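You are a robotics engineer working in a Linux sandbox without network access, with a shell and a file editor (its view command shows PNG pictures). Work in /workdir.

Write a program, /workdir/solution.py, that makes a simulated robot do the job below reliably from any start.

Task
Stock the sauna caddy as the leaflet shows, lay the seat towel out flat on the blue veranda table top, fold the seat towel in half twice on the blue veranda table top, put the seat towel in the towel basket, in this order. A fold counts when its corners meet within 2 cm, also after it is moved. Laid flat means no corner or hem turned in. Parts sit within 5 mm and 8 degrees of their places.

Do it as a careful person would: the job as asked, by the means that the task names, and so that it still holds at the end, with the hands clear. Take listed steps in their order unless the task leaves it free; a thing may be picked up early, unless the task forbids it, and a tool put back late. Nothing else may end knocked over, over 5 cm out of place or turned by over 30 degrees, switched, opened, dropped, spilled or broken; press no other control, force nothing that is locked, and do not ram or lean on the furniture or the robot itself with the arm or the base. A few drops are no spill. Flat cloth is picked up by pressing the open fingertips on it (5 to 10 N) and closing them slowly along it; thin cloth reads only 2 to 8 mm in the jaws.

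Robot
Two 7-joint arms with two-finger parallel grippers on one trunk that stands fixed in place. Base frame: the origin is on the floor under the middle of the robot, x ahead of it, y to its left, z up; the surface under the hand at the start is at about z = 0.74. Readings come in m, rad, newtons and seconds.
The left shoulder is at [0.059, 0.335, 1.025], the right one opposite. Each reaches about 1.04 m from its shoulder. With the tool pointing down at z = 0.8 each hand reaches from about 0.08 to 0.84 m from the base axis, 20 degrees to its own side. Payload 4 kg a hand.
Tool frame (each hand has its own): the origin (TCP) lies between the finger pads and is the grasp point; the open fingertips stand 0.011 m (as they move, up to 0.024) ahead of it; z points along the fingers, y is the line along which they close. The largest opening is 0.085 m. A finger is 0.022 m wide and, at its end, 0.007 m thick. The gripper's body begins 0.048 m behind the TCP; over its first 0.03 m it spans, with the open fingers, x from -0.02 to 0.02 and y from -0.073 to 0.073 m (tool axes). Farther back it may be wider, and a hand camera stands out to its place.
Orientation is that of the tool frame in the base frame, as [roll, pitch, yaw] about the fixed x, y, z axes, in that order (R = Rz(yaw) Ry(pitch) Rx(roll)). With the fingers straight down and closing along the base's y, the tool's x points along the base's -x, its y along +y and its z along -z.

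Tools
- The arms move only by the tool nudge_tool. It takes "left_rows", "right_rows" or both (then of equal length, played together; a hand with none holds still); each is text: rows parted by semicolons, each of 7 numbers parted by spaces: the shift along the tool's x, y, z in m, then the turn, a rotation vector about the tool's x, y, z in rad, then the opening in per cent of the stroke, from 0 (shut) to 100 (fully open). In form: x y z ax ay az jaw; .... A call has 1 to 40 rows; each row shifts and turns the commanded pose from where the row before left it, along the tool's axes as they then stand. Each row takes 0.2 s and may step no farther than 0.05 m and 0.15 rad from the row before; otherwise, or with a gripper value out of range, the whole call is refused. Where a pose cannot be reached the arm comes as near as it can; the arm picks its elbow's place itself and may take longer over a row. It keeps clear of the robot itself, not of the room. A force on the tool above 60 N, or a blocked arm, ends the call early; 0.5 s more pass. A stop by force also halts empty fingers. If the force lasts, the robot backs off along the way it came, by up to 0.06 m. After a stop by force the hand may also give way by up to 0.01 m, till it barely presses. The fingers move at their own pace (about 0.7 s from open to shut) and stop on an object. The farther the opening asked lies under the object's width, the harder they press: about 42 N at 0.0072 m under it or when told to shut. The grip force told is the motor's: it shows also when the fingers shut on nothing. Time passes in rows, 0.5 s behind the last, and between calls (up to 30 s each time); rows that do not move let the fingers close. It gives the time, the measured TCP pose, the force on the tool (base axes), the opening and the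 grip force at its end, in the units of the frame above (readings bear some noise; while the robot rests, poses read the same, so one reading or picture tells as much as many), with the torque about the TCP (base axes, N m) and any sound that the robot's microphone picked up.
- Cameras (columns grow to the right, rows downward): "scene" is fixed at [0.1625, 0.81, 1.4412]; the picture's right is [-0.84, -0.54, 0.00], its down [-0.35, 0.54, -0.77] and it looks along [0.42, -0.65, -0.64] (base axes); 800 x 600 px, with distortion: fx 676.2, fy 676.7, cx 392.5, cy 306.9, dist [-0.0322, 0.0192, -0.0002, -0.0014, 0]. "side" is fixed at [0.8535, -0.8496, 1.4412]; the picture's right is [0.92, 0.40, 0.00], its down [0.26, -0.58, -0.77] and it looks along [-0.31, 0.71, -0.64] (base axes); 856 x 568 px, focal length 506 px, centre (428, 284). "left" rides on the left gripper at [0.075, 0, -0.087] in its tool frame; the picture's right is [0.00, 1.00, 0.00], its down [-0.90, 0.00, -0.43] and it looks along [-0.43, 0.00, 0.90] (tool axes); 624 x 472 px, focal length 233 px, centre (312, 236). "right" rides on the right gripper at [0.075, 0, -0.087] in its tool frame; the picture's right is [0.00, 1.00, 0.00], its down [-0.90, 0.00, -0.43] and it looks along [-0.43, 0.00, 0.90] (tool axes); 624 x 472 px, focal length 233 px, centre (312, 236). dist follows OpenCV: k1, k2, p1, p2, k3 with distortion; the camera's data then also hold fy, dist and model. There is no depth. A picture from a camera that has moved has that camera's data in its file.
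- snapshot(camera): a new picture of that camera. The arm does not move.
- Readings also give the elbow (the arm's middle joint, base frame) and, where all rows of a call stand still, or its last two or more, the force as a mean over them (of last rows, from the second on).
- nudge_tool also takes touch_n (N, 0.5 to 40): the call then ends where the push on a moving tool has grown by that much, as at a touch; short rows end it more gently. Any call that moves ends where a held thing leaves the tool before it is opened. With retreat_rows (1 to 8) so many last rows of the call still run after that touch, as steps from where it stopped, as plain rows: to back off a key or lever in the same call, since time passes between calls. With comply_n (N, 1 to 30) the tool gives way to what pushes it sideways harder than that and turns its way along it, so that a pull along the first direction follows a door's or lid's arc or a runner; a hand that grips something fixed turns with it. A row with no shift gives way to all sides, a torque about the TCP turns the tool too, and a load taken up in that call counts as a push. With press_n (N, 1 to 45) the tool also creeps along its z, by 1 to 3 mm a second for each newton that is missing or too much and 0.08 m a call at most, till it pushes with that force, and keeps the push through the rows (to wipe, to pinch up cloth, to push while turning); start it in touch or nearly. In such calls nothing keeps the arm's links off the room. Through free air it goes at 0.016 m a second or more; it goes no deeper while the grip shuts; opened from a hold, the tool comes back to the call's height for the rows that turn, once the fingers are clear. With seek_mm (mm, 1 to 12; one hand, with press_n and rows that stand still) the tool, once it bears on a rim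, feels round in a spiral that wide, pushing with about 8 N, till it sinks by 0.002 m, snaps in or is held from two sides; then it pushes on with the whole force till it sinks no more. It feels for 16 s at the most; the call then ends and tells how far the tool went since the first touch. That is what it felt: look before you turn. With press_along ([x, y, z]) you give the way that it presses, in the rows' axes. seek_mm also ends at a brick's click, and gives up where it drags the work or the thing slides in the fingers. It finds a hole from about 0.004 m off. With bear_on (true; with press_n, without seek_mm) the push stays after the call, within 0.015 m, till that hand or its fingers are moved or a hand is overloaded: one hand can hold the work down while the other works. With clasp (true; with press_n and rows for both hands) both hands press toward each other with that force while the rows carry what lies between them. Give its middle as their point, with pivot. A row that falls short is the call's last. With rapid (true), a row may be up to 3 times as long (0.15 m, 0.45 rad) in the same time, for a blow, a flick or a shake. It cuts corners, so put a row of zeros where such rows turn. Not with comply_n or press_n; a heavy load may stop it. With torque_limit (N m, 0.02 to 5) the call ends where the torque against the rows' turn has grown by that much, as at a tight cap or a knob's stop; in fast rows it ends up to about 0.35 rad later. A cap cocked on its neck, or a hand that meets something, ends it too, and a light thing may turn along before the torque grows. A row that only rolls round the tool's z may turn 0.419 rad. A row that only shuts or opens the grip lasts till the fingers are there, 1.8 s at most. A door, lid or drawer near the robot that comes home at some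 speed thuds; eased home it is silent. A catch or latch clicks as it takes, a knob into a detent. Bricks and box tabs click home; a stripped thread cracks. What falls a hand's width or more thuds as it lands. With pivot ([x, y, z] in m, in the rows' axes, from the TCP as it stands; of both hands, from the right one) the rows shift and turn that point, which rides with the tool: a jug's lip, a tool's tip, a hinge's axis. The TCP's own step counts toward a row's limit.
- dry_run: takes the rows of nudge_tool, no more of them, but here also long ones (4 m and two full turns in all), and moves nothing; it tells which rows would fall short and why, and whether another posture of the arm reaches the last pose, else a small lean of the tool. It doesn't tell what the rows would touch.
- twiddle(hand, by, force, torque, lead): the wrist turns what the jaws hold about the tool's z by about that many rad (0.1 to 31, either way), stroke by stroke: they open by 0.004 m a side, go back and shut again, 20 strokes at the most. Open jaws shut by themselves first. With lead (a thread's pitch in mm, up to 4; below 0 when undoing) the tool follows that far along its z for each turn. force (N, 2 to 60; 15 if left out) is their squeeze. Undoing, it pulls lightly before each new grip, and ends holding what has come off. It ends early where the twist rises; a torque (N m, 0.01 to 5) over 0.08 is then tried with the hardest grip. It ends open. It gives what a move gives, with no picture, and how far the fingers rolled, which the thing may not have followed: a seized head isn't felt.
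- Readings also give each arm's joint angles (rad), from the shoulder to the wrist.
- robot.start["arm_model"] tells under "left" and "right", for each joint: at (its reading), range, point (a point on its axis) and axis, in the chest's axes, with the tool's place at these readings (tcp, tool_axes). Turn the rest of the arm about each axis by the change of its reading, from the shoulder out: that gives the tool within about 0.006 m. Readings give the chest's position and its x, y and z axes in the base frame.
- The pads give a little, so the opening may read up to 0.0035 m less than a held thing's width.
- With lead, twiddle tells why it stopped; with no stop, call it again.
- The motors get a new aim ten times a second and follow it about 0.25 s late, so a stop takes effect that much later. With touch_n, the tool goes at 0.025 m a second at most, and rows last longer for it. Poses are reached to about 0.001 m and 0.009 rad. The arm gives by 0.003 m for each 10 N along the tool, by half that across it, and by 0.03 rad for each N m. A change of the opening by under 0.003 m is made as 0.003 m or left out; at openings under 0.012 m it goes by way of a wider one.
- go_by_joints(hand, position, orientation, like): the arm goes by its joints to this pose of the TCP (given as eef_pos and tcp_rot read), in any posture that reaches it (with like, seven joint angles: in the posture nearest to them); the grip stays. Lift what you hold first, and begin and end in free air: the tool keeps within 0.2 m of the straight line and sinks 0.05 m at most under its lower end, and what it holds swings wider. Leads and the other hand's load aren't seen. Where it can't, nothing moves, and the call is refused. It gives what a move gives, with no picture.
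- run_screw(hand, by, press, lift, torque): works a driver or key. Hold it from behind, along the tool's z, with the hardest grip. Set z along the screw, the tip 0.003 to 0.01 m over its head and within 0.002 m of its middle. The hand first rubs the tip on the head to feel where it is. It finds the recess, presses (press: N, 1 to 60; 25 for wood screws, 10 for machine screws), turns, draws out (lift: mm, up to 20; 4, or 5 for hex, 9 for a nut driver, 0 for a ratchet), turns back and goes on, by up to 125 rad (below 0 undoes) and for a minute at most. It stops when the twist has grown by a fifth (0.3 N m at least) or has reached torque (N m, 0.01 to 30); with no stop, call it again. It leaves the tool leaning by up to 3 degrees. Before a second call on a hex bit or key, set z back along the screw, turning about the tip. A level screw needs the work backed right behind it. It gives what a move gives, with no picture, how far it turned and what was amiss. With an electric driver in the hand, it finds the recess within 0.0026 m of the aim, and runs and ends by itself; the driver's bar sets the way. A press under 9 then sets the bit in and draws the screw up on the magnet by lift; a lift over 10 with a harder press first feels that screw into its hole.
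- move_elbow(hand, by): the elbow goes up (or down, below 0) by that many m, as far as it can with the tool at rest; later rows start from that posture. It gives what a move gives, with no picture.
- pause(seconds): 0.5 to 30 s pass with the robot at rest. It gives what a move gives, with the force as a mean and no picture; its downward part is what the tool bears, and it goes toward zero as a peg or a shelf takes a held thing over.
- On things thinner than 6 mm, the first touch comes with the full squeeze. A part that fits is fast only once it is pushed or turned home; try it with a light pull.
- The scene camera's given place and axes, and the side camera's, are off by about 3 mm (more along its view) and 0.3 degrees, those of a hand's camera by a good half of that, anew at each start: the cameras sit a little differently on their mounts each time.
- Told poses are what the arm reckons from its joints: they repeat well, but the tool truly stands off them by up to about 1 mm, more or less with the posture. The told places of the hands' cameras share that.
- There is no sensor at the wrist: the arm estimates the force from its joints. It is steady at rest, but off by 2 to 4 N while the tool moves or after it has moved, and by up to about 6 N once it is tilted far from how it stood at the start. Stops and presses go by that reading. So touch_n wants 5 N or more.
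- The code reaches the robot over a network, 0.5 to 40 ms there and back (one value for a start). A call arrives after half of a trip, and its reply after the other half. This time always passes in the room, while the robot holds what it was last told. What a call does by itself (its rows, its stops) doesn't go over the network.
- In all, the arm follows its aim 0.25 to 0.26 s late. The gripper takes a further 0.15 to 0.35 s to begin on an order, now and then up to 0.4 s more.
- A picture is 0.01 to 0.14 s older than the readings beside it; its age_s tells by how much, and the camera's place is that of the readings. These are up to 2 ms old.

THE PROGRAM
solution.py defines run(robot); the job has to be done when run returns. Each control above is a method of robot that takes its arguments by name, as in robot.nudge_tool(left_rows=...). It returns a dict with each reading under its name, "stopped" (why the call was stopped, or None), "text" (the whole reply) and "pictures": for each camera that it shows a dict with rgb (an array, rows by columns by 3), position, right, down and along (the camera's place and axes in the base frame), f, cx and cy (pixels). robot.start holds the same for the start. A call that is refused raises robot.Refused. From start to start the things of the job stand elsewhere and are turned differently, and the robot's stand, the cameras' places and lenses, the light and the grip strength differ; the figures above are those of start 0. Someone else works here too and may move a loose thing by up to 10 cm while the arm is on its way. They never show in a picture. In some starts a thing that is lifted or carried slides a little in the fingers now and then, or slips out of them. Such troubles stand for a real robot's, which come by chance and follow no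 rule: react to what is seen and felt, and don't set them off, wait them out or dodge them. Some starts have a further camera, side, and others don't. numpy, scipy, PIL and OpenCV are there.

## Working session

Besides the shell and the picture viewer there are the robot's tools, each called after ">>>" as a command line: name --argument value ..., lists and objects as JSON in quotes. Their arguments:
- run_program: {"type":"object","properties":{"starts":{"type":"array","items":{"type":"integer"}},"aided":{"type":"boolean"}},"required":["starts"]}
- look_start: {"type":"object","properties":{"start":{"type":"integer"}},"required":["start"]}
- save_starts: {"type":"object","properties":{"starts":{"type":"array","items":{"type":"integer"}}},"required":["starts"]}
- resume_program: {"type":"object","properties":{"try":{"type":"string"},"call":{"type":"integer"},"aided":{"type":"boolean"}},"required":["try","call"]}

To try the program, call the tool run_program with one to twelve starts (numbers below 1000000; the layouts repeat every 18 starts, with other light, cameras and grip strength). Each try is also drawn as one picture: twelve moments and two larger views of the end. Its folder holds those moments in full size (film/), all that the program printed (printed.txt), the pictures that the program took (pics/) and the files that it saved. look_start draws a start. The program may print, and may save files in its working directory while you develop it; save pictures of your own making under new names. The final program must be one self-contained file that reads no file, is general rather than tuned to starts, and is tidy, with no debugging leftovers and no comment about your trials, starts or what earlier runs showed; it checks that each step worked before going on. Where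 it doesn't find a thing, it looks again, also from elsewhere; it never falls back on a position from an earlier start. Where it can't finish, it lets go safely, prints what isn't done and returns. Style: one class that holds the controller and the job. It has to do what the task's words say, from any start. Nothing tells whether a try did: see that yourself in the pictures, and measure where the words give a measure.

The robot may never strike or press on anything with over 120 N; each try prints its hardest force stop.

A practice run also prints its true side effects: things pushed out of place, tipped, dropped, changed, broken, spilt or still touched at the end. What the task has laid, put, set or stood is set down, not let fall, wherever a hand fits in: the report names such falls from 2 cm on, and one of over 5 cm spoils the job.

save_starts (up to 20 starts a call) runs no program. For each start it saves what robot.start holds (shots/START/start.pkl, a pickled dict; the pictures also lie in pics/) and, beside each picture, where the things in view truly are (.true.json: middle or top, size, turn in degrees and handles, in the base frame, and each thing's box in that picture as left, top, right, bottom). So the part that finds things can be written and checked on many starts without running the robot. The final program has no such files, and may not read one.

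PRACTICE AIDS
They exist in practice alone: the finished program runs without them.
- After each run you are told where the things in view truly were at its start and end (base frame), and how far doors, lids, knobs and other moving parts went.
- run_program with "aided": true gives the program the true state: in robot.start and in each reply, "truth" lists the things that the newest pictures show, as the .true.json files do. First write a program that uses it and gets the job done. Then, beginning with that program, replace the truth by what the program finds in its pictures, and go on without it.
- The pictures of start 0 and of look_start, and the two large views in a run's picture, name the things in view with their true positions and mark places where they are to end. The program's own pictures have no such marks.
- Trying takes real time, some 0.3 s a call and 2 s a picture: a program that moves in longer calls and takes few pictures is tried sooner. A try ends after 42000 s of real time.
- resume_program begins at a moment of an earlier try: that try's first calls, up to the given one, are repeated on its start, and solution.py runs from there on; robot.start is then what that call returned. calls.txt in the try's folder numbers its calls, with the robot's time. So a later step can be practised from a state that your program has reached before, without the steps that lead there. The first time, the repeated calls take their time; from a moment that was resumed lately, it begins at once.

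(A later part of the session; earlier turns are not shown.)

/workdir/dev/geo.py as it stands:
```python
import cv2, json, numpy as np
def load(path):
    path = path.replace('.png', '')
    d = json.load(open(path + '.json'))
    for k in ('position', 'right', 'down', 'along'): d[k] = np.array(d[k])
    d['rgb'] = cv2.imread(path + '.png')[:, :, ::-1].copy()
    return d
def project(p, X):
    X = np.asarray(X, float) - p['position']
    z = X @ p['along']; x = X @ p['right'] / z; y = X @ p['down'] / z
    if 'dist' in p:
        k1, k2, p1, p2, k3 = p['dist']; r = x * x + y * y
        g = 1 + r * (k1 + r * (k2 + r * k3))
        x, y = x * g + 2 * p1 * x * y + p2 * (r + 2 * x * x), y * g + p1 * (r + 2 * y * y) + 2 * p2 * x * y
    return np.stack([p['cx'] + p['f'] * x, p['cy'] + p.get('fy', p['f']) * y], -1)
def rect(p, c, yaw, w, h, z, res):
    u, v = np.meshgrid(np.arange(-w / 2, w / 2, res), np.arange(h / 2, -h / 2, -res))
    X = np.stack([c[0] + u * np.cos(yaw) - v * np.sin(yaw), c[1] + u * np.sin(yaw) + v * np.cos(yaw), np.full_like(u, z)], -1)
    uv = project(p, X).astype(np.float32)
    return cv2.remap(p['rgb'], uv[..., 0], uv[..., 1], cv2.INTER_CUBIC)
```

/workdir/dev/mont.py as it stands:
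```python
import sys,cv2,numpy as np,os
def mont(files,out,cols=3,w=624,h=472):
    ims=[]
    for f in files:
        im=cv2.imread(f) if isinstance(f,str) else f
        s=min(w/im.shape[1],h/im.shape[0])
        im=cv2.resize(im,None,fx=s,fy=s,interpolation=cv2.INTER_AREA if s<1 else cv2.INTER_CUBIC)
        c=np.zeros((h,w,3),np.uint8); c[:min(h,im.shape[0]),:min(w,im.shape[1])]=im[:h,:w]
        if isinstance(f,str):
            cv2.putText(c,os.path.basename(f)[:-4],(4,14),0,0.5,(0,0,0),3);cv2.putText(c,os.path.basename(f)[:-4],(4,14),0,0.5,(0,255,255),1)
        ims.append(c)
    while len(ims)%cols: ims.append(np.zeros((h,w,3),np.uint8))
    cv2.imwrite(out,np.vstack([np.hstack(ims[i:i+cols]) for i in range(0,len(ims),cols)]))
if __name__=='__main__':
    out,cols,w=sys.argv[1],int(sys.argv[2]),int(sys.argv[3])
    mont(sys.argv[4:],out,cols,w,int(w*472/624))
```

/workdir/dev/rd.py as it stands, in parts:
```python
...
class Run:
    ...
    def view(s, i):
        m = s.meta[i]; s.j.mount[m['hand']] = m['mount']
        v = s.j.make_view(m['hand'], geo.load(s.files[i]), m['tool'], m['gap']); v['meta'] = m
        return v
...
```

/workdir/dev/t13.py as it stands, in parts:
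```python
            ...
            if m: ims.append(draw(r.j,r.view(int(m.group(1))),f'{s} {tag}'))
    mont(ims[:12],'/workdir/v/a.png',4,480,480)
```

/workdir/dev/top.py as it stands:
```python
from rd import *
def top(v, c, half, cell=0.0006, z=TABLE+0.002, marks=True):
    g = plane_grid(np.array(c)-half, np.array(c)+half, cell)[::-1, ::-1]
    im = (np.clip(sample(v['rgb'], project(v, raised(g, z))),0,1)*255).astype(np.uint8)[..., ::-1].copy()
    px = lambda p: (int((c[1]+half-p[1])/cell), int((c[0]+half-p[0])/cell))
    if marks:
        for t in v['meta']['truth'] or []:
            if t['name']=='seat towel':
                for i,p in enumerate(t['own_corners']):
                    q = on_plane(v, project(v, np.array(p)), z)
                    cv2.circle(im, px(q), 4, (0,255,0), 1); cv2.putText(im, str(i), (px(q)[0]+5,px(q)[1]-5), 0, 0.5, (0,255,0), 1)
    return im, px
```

```bash
cd /workdir; cat > dev/lg.py <<'E'
import sys,glob,re
for d in sys.argv[1:]:
    L=open(glob.glob('/workdir/runs/'+d)[0]+'/log.txt').read().split('\n'); out=[]; on=False
    for l in L:
        if 'VAR' in l: out.append(l.split('] ',1)[1])
        if 'STOCKED' in l: on=True
        if not on: continue
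        m=re.match(r'\[(\d+) v(\d+) t(\d+) r(\d+)\] (.*)',l)
        t=m.group(5) if m else l
        if t.startswith('T '): out.append('|v%s c%s %s %s'%(m.group(2),m.group(1),t.split()[1],t.split()[3]))
        elif t.startswith('shut'): out.append('shut'+'/'.join('%.1f'%(1000*float(x)) for x in re.findall(r'\((-?[\d.]+),',t)))
        elif t.startswith(('span','hung')): out.append(t[:10])
        elif t.startswith('no room'): out.append('NOROOM')
        elif t.startswith('front') and 'None' in t: out.append('nofront')
        elif 'STOP' in t or '!!' in t or 'Error' in t: out.append(t.strip()[:70])
    print(d,' '.join(out),'r='+re.findall(r' r(\d+)\]',' '.join(L))[-1])
E
python3 dev/lg.py 011_start{0,1,2,3,4,5,7,8,10}; tail -4 runs/011_start9/log.txt | cut -c1-150;  tail -2 runs/011_start11/log.txt | cut -c1-150
```

```text
011_start0 VAR 0.04 0.012 0 |v42 c148 round 0.27 shut6.5 |v44 c157 kite 0.24 shut1.9 span 0.362 |v47 c171 round 0.5 shut5.6/1.5 hung True  |v54 c192 round 0.93 shut1.9/2.5 hung True  |v61 c213 round 0.97 shut5.9/1.9 hung True  |v68 c234 round 0.97 shut1.5/2.5 hung True  |v75 c255 last 0.97 shut2.5/2.5 hung True  |v82 c276 half 0.5 r=955
011_start1 VAR 0.04 0.02 1 |v42 c147 round 0.27 shut6.7 |v44 c156 kite 0.2 shut6.4 span 0.362 |v46 c168 round 0.44 shut0.0 shut7.7 |v49 c183 kite 0.21 shut6.4 span 0.354 |v51 c195 round 0.58 shut1.9 |v53 c204 kite 0.26 shut0.6 shut2.6 span 0.454 |v56 c222 round 0.56 shut6.1/2.9 hung True  |v63 c243 round 0.94 shut2.6/2.6 hung True  |v70 c264 last 0.81 shut1.9/1.9 hung True  |v77 c285 half 0.46 r=1251
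011_start2 VAR 0.03 0.012 2 |v42 c148 round 0.27 shut5.6 |v44 c157 kite 0.2 shut1.9 span 0.341 |v46 c169 round 0.47 shut6.7 |v48 c178 kite 0.23 shut7.2 span 0.331 |v50 c190 round 0.49 shut0.0/0.0 |v53 c203 round 0.49 shut2.9 |v55 c212 kite 0.3 shut3.2 span 0.457 |v57 c224 round 0.52 shut1.9/4.0 hung True  |v64 c245 last 0.68 r=918
011_start3 VAR 0.05 0.005 0 |v42 c147 round 0.27 shut6.8 |v44 c156 kite 0.25 shut3.7 span 0.405 |v46 c168 round 0.55 NOROOM |v47 c170 round 0.55 shut7.5 |v49 c179 kite 0.27 shut7.1 span 0.396 |v51 c191 round 0.52 shut8.5/0.0 |v54 c204 round 0.54 shut2.0 |v56 c213 kite 0.34 shut1.4 span 0.508 |v58 c225 last 0.58 r=849
011_start4 VAR 0.04 0.012 1 |v48 c162 round 0.27 shut3.3 |v50 c171 kite 0.22 shut1.5 span 0.381 |v52 c183 round 0.42 shut2.4/10.5 hung True  |v59 c204 round 0.76 shut2.4/2.4 hung True  |v66 c225 round 0.93 shut8.7/6.0 hung True  |v73 c246 round 0.76 shut2.4/4.8 hung True  |v80 c267 last 0.84 r=885
011_start5 VAR 0.04 0.02 2 |v42 c148 round 0.27 shut8.4 |v44 c157 kite 0.24 shut2.3 span 0.365 |v47 c171 round 0.17 [173] !! right hand out of reach, approached as far as the arm can: ro shut0.0 |v50 c183 round 0.17 [185] !! right hand out of reach, approached as far as the arm can: ro shut0.0 [191] !! right hand out of reach, approached as far as the arm can: ro [192] !! right hand out of reach, approached as far as the arm can: ro [193] !! right hand out of reach, approached as far as the arm can: ro shut39.9 |v52 c196 kite 0.17 |v54 c205 round 0.17 [207] !! right hand out of reach, approached as far as the arm can: ro shut0.0 [213] !! right hand out of reach, approached as far as the arm can: ro [214] !! right hand out of reach, approached as far as the arm can: ro [215] !! right hand out of reach, approached as far as the arm can: ro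 shut39.9 |v56 c218 kite 0.17 |v58 c227 round 0.17 [229] !! right hand out of reach, approached as far as the arm can: ro shut0.0 shut0.0 |v62 c245 last 0.17 r=558
011_start7 VAR 0.05 0.005 1 |v42 c146 round 0.27 shut8.9 |v44 c155 kite 0.29 shut5.6 [160] STOP stopped in row 2 (left hand): the held thing left the tool; span 0.521 |v46 c167 round 0.25 shut6.7 |v48 c176 kite 0.27 shut8.9 span 0.476 |v50 c188 round 0.3 shut1.9 |v52 c197 kite 0.29 shut0.0 shut5.9 span 0.472 |v55 c215 round 0.55 shut2.2/11.5 hung True  |v62 c236 round 0.96 shut8.5/2.2 [246] STOP stopped in row 3 (left hand): the held thing left the tool; hung False |v66 c255 last 0.41 r=931
011_start8 VAR 0.04 0.012 2 |v42 c148 round 0.27 shut5.9 |v44 c157 kite 0.22 shut4.8 span 0.315 |v46 c169 round 0.42 shut0.0/0.0 |v49 c182 round 0.42 shut4.8 |v51 c191 kite 0.24 shut4.8 span 0.426 |v53 c203 round 0.44 shut3.6 |v55 c212 kite 0.27 shut3.9 span 0.482 |v57 c224 round 0.5 NOROOM |v58 c226 last 0.5 r=843
011_start10 VAR 0.03 0.012 1 |v42 c146 round 0.24 shut8.5 |v44 c155 kite 0.22 shut7.0 span 0.363 |v46 c167 round 0.65 shut1.9/5.6 hung False |v49 c184 round 0.28 shut0.0 shut1.5 |v52 c199 kite 0.26 shut2.2 span 0.499 |v54 c211 round 0.45 shut1.9/1.9 hung True  |v61 c232 round 0.69 shut6.3/1.5 hung True  |v68 c253 last 0.86 r=883
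[143 v41 t204 r234] front None basket [ 0.5068 -0.3462 -0.0585] 0.8
[147 v43 t209 r238] front None basket [ 0.5068 -0.3447 -0.061 ] 0.77
[151 v45 t213 r242] front None basket [ 0.5068 -0.3462 -0.066 ] 0.79
[155 v47 t217 r246] front None basket [ 0.5083 -0.3447 -0.0585] 0.83
[153 v45 t208 r235] front None basket [ 0.5363 -0.4262 -0.406 ] 0.75
[157 v47 t212 r239] front None basket [ 0.5378 -0.4232 -0.4135] 0.74
```

```bash
cd /workdir/dev; cat > rounds.py <<'E'
"""top views of the logged towel states: rounds.py cols size run:tags ..."""
from top import *
import re
cols,size=int(sys.argv[1]),int(sys.argv[2]); ims=[]
for a in sys.argv[3:]:
    d,tags=a.split(':'); r=Run(d); log=open(r.d+'/log.txt').read(); row=[]
    for i,tag in re.findall(r'v(\d+) .* T (\w+)',log):
        if tag in tags.split(',') and int(i)<len(r.meta):
            v=r.view(int(i)); t=[t for t in v['meta']['truth'] if t['name']=='seat towel']
            if not t: continue
            half=0.3 if tag in('round','last','kite') else 0.2
            im,px=top(v,np.array(t[0]['centre'][:2]),half,2*half/size)
            cv2.putText(im,f"{d.split('start')[1]} v{i} {t[0]['lies_open']}",(3,15),0,0.5,(0,255,255),1); row.append(im)
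    if 'round' in tags: row=(row[1:]+[np.zeros((9,9,3),np.uint8)]*cols)[:cols]
    ims+=row
mont(ims,'/workdir/v/a.png',cols,size,size)
E
python3 rounds.py 5 330 011_start{0,1,2,4,10}:round,last
```

```text
(no output)
```

View /workdir/v/a.png

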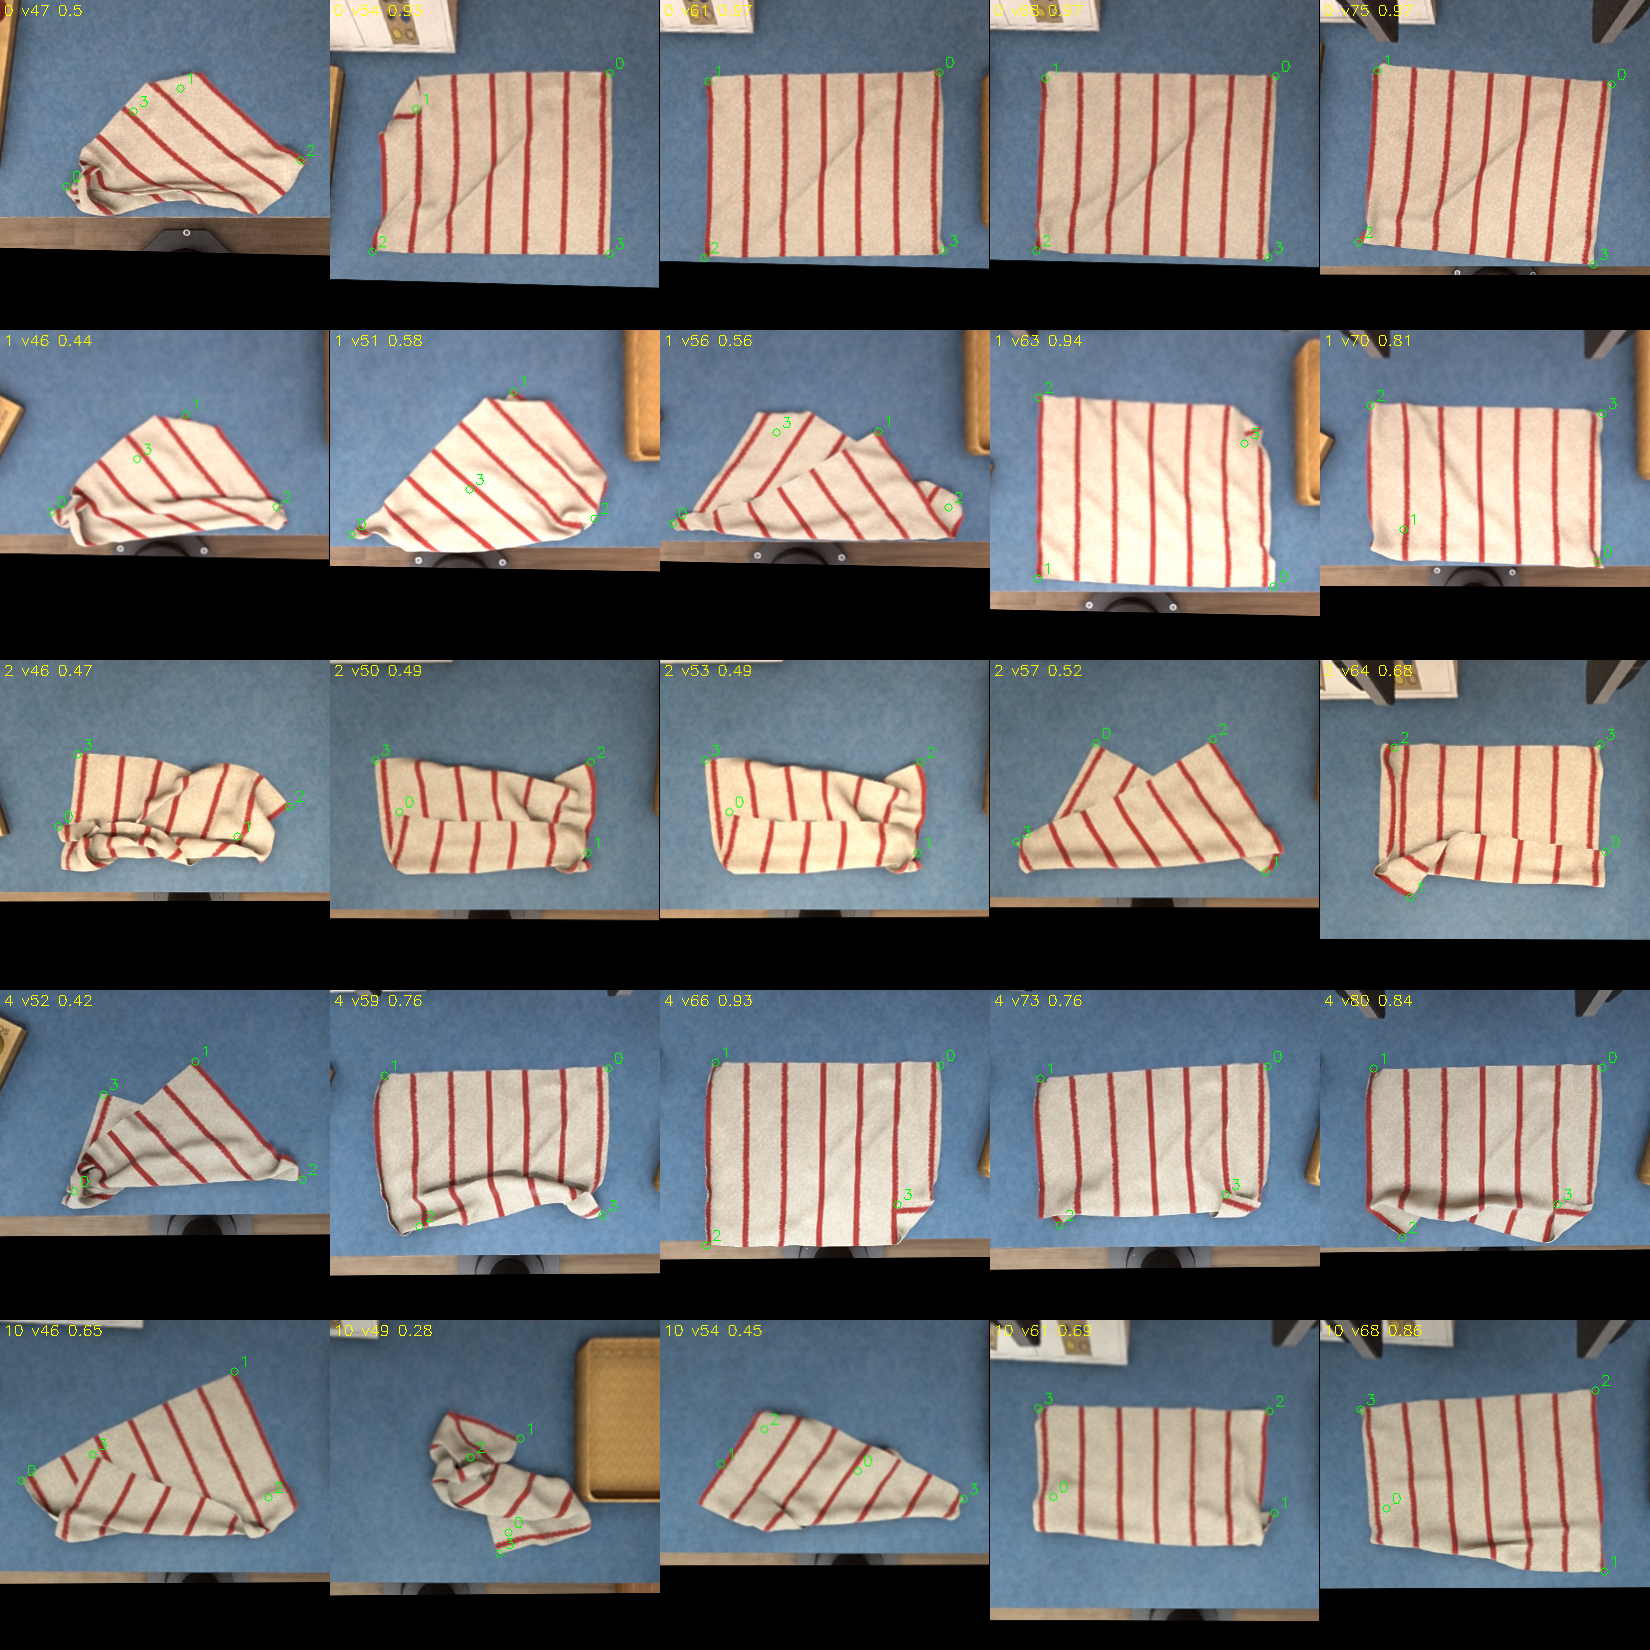

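```bash
cd /workdir/dev; grep -h "sheet\| T \(round\|last\|half\)" ../runs/011_start0/log.txt | tail -12 | cut -c1-190; cat > crop.py <<'E'
"""crop.py cols width run:i,j,k ... : the region round the fingertips"""
from rd import *
ims=[]
for a in sys.argv[3:]:
    d,idx=a.split(':'); r=Run(d)
    for i in idx.split(','):
        im=cv2.imread(r.files[int(i)])[170:370,182:442].copy(); cv2.putText(im,d.split('start')[1]+' v'+i,(2,12),0,0.45,(0,255,255),1); ims.append(im)
w=int(sys.argv[2]); mont(ims,'/workdir/v/b.png',int(sys.argv[1]),w,int(w*200/260))
E
python3 rounds.py 2 400 011_start0:half 011_start1:half; python3 crop.py 6 300 011_start0:55,56,57,58,59,60 011_start0:69,70,71,72,73,74 011_start0:76,77,78,79,80,81; python3 -c "
import cv2,numpy as np
a=cv2.imread('/workdir/v/a.png');b=cv2.imread('/workdir/v/b.png')
c=np.zeros((a.shape[0]+b.shape[0],b.shape[1],3),np.uint8);c[:a.shape[0],:a.shape[1]]=a;c[a.shape[0]:]=b;cv2.imwrite('/workdir/v/a.png',c)"
```

```text
[192 v54 t324 r561] T round open 0.93 top 0.759 [[0.774, -0.178, 0.741], [0.702, 0.172, 0.754], [0.45, 0.249, 0.756], [0.445, -0.175, 0.745]]
[192 v54 t324 r561] sheet [-40.  34.   3.  45.] stray 28.7 area 1.084
[213 v61 t370 r661] T round open 0.97 top 0.761 [[0.739, -0.236, 0.741], [0.724, 0.187, 0.741], [0.404, 0.188, 0.753], [0.417, -0.234, 0.761]]
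[213 v61 t370 r661] sheet [-1. 43. -3. 40.] stray 5.6 area 1.146
[234 v68 t416 r757] T round open 0.97 top 0.755 [[0.728, -0.219, 0.741], [0.724, 0.202, 0.741], [0.412, 0.213, 0.755], [0.399, -0.2, 0.752]]
[234 v68 t416 r757] sheet [-1. 36. -8. 45.] stray 9.8 area 1.135
[255 v75 t465 r847] T last open 0.97 top 0.754 [[0.704, -0.216, 0.741], [0.729, 0.21, 0.741], [0.417, 0.24, 0.749], [0.379, -0.179, 0.752]]
[255 v75 t465 r847] sheet [  5.  35. -14.  45.] stray 10.7 area 1.132
[255 v75 t465 r847] sheet [  5.  35. -14.  45.] stray 10.7 area 1.132
[276 v82 t512 r955] T half open 0.5 top 0.755 [[0.642, -0.179, 0.744], [0.652, -0.166, 0.741], [0.657, 0.158, 0.752], [0.654, 0.154, 0.741]]
[276 v82 t512 r955] sheet [47. -1. 44.  6.] stray 11.3 area 1.181
[276 v82 t512 r955] sheet [47. -1. 44.  6.] stray 11.3 area 1.181
```

View /workdir/v/a.png

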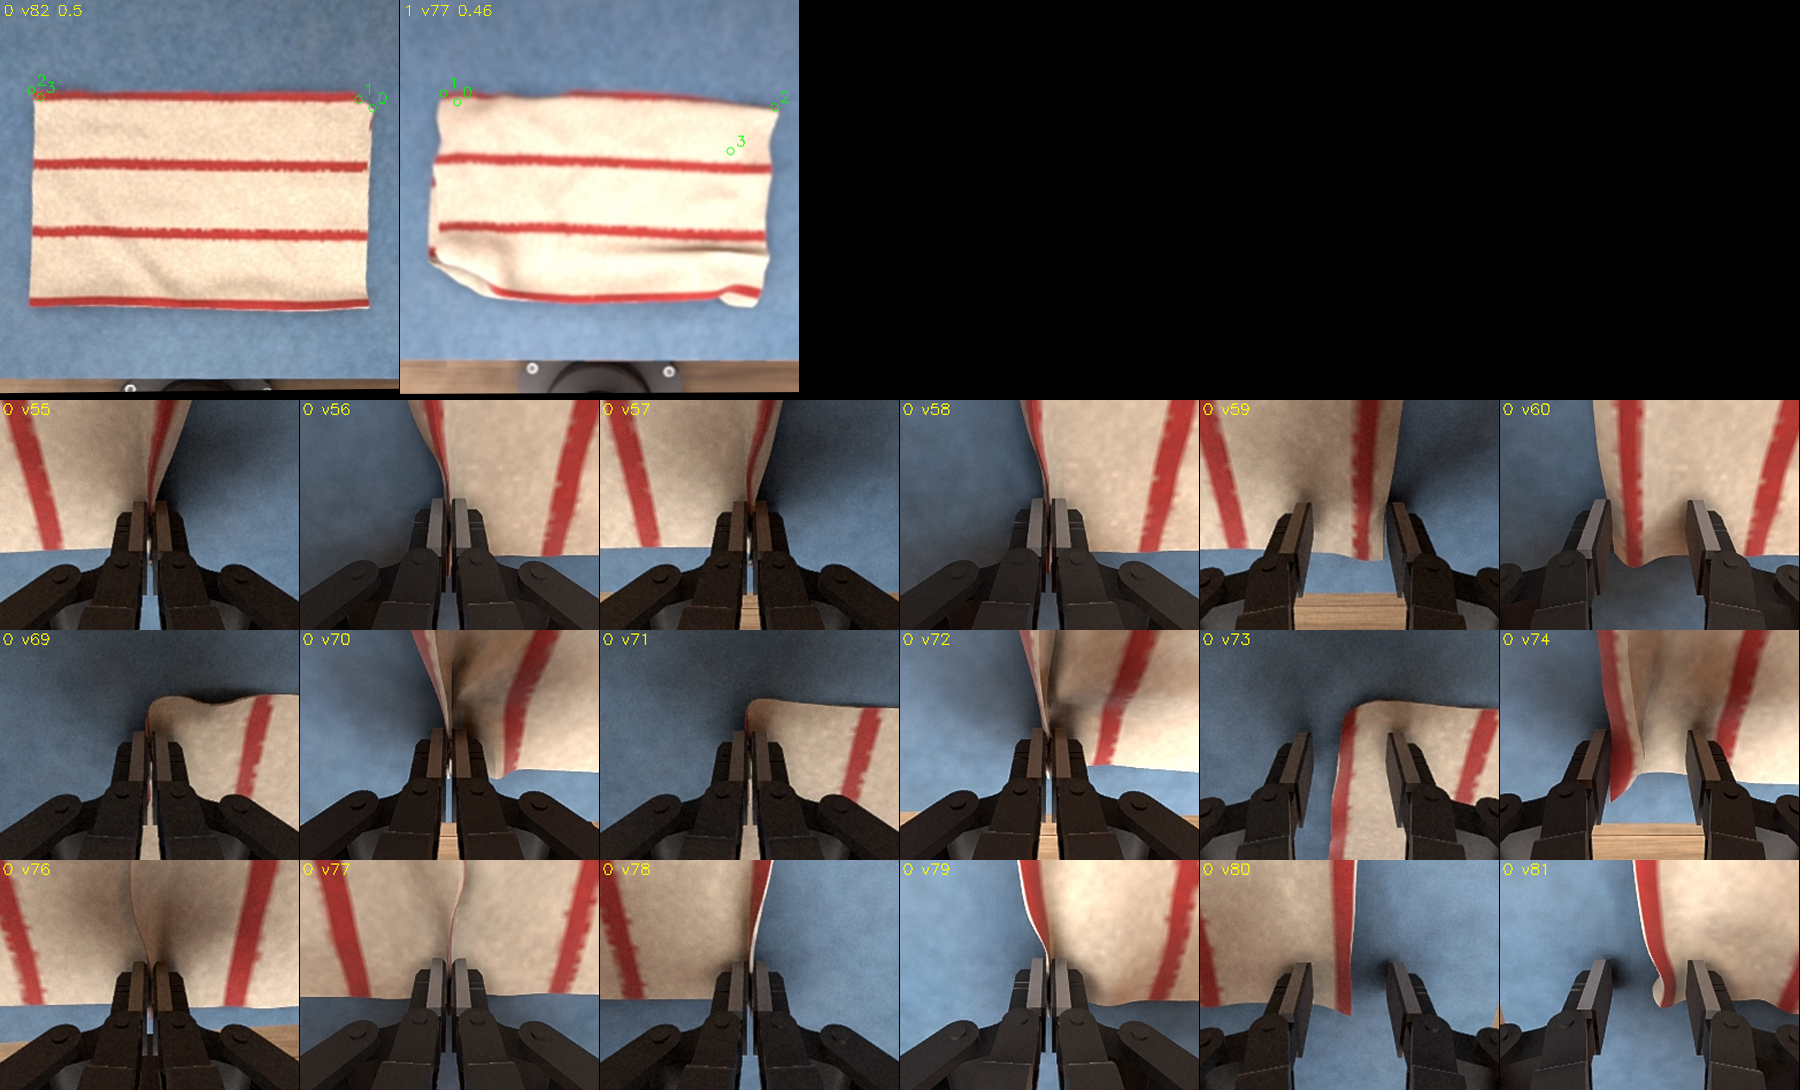

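```bash
cd /workdir
grep -h -B2 "shut \[(-\?0.0, \|shut \[(0.0085" runs/011_start{2,8,3}/log.txt | cut -c1-170; grep -h "hung False" runs/011_start10/log.txt; grep -h "touch" runs/011_start*/log.txt | awk '{print $NF}' | sort -n | awk '{a[NR]=$1} END{print NR,a[1],a[int(NR*.1)],a[int(NR*.5)],a[int(NR*.9)],a[NR]}'; cd dev; python3 crop.py 4 300 011_start2:51,52 011_start8:47,48; python3 rd.py 011_start9 2 450 40 44; python3 -c "
import cv2,numpy as np
a=cv2.imread('/workdir/v/a.png');b=cv2.imread('/workdir/v/b.png')
c=np.zeros((a.shape[0]+b.shape[0],b.shape[1],3),np.uint8);c[:a.shape[0],:a.shape[1]]=a;c[a.shape[0]:]=b;cv2.imwrite('/workdir/v/a.png',c)"
```

```text
[195 v50 t328 r616] touch left [ 0.48   0.204  0.764  0.155  0.    -0.     0.03 ] 0.0191
[196 v50 t330 r617] touch right [ 0.314  0.178  0.764 -2.987 -0.    -0.     0.03 ] 0.0214
[197 v50 t334 r629] shut [(0.0, [16.1, 2.1, -2.9]), (0.0, [-15.4, -3.8, 2.5])]
--
[174 v46 t279 r454] touch left [ 0.477 -0.057  0.762  0.456  0.    -0.     0.04 ] 0.0179
[175 v46 t280 r457] touch right [ 0.316 -0.136  0.762 -2.686 -0.    -0.     0.04 ] 0.0182
[176 v46 t285 r468] shut [(0.0, [8.5, 5.1, -1.5]), (0.0, [-5.5, -3.3, -0.7])]
--
[196 v51 t360 r625] touch left [ 0.61   0.257  0.761  2.671 -0.    -0.     0.05 ] 0.0017
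[197 v51 t362 r630] touch right [ 0.443  0.337  0.767 -3.612 -0.009 -0.2    0.05 ] 0.0023
[198 v51 t381 r697] shut [(0.0085, [0.6, -0.5, 8.5]), (0.0, [-0.7, -0.3, 1.2])]
[177 v48 t294 r476] hung False [0.0, 0.0019]
93 -0.0003 0.0009 0.0019 0.0038 0.1107
```

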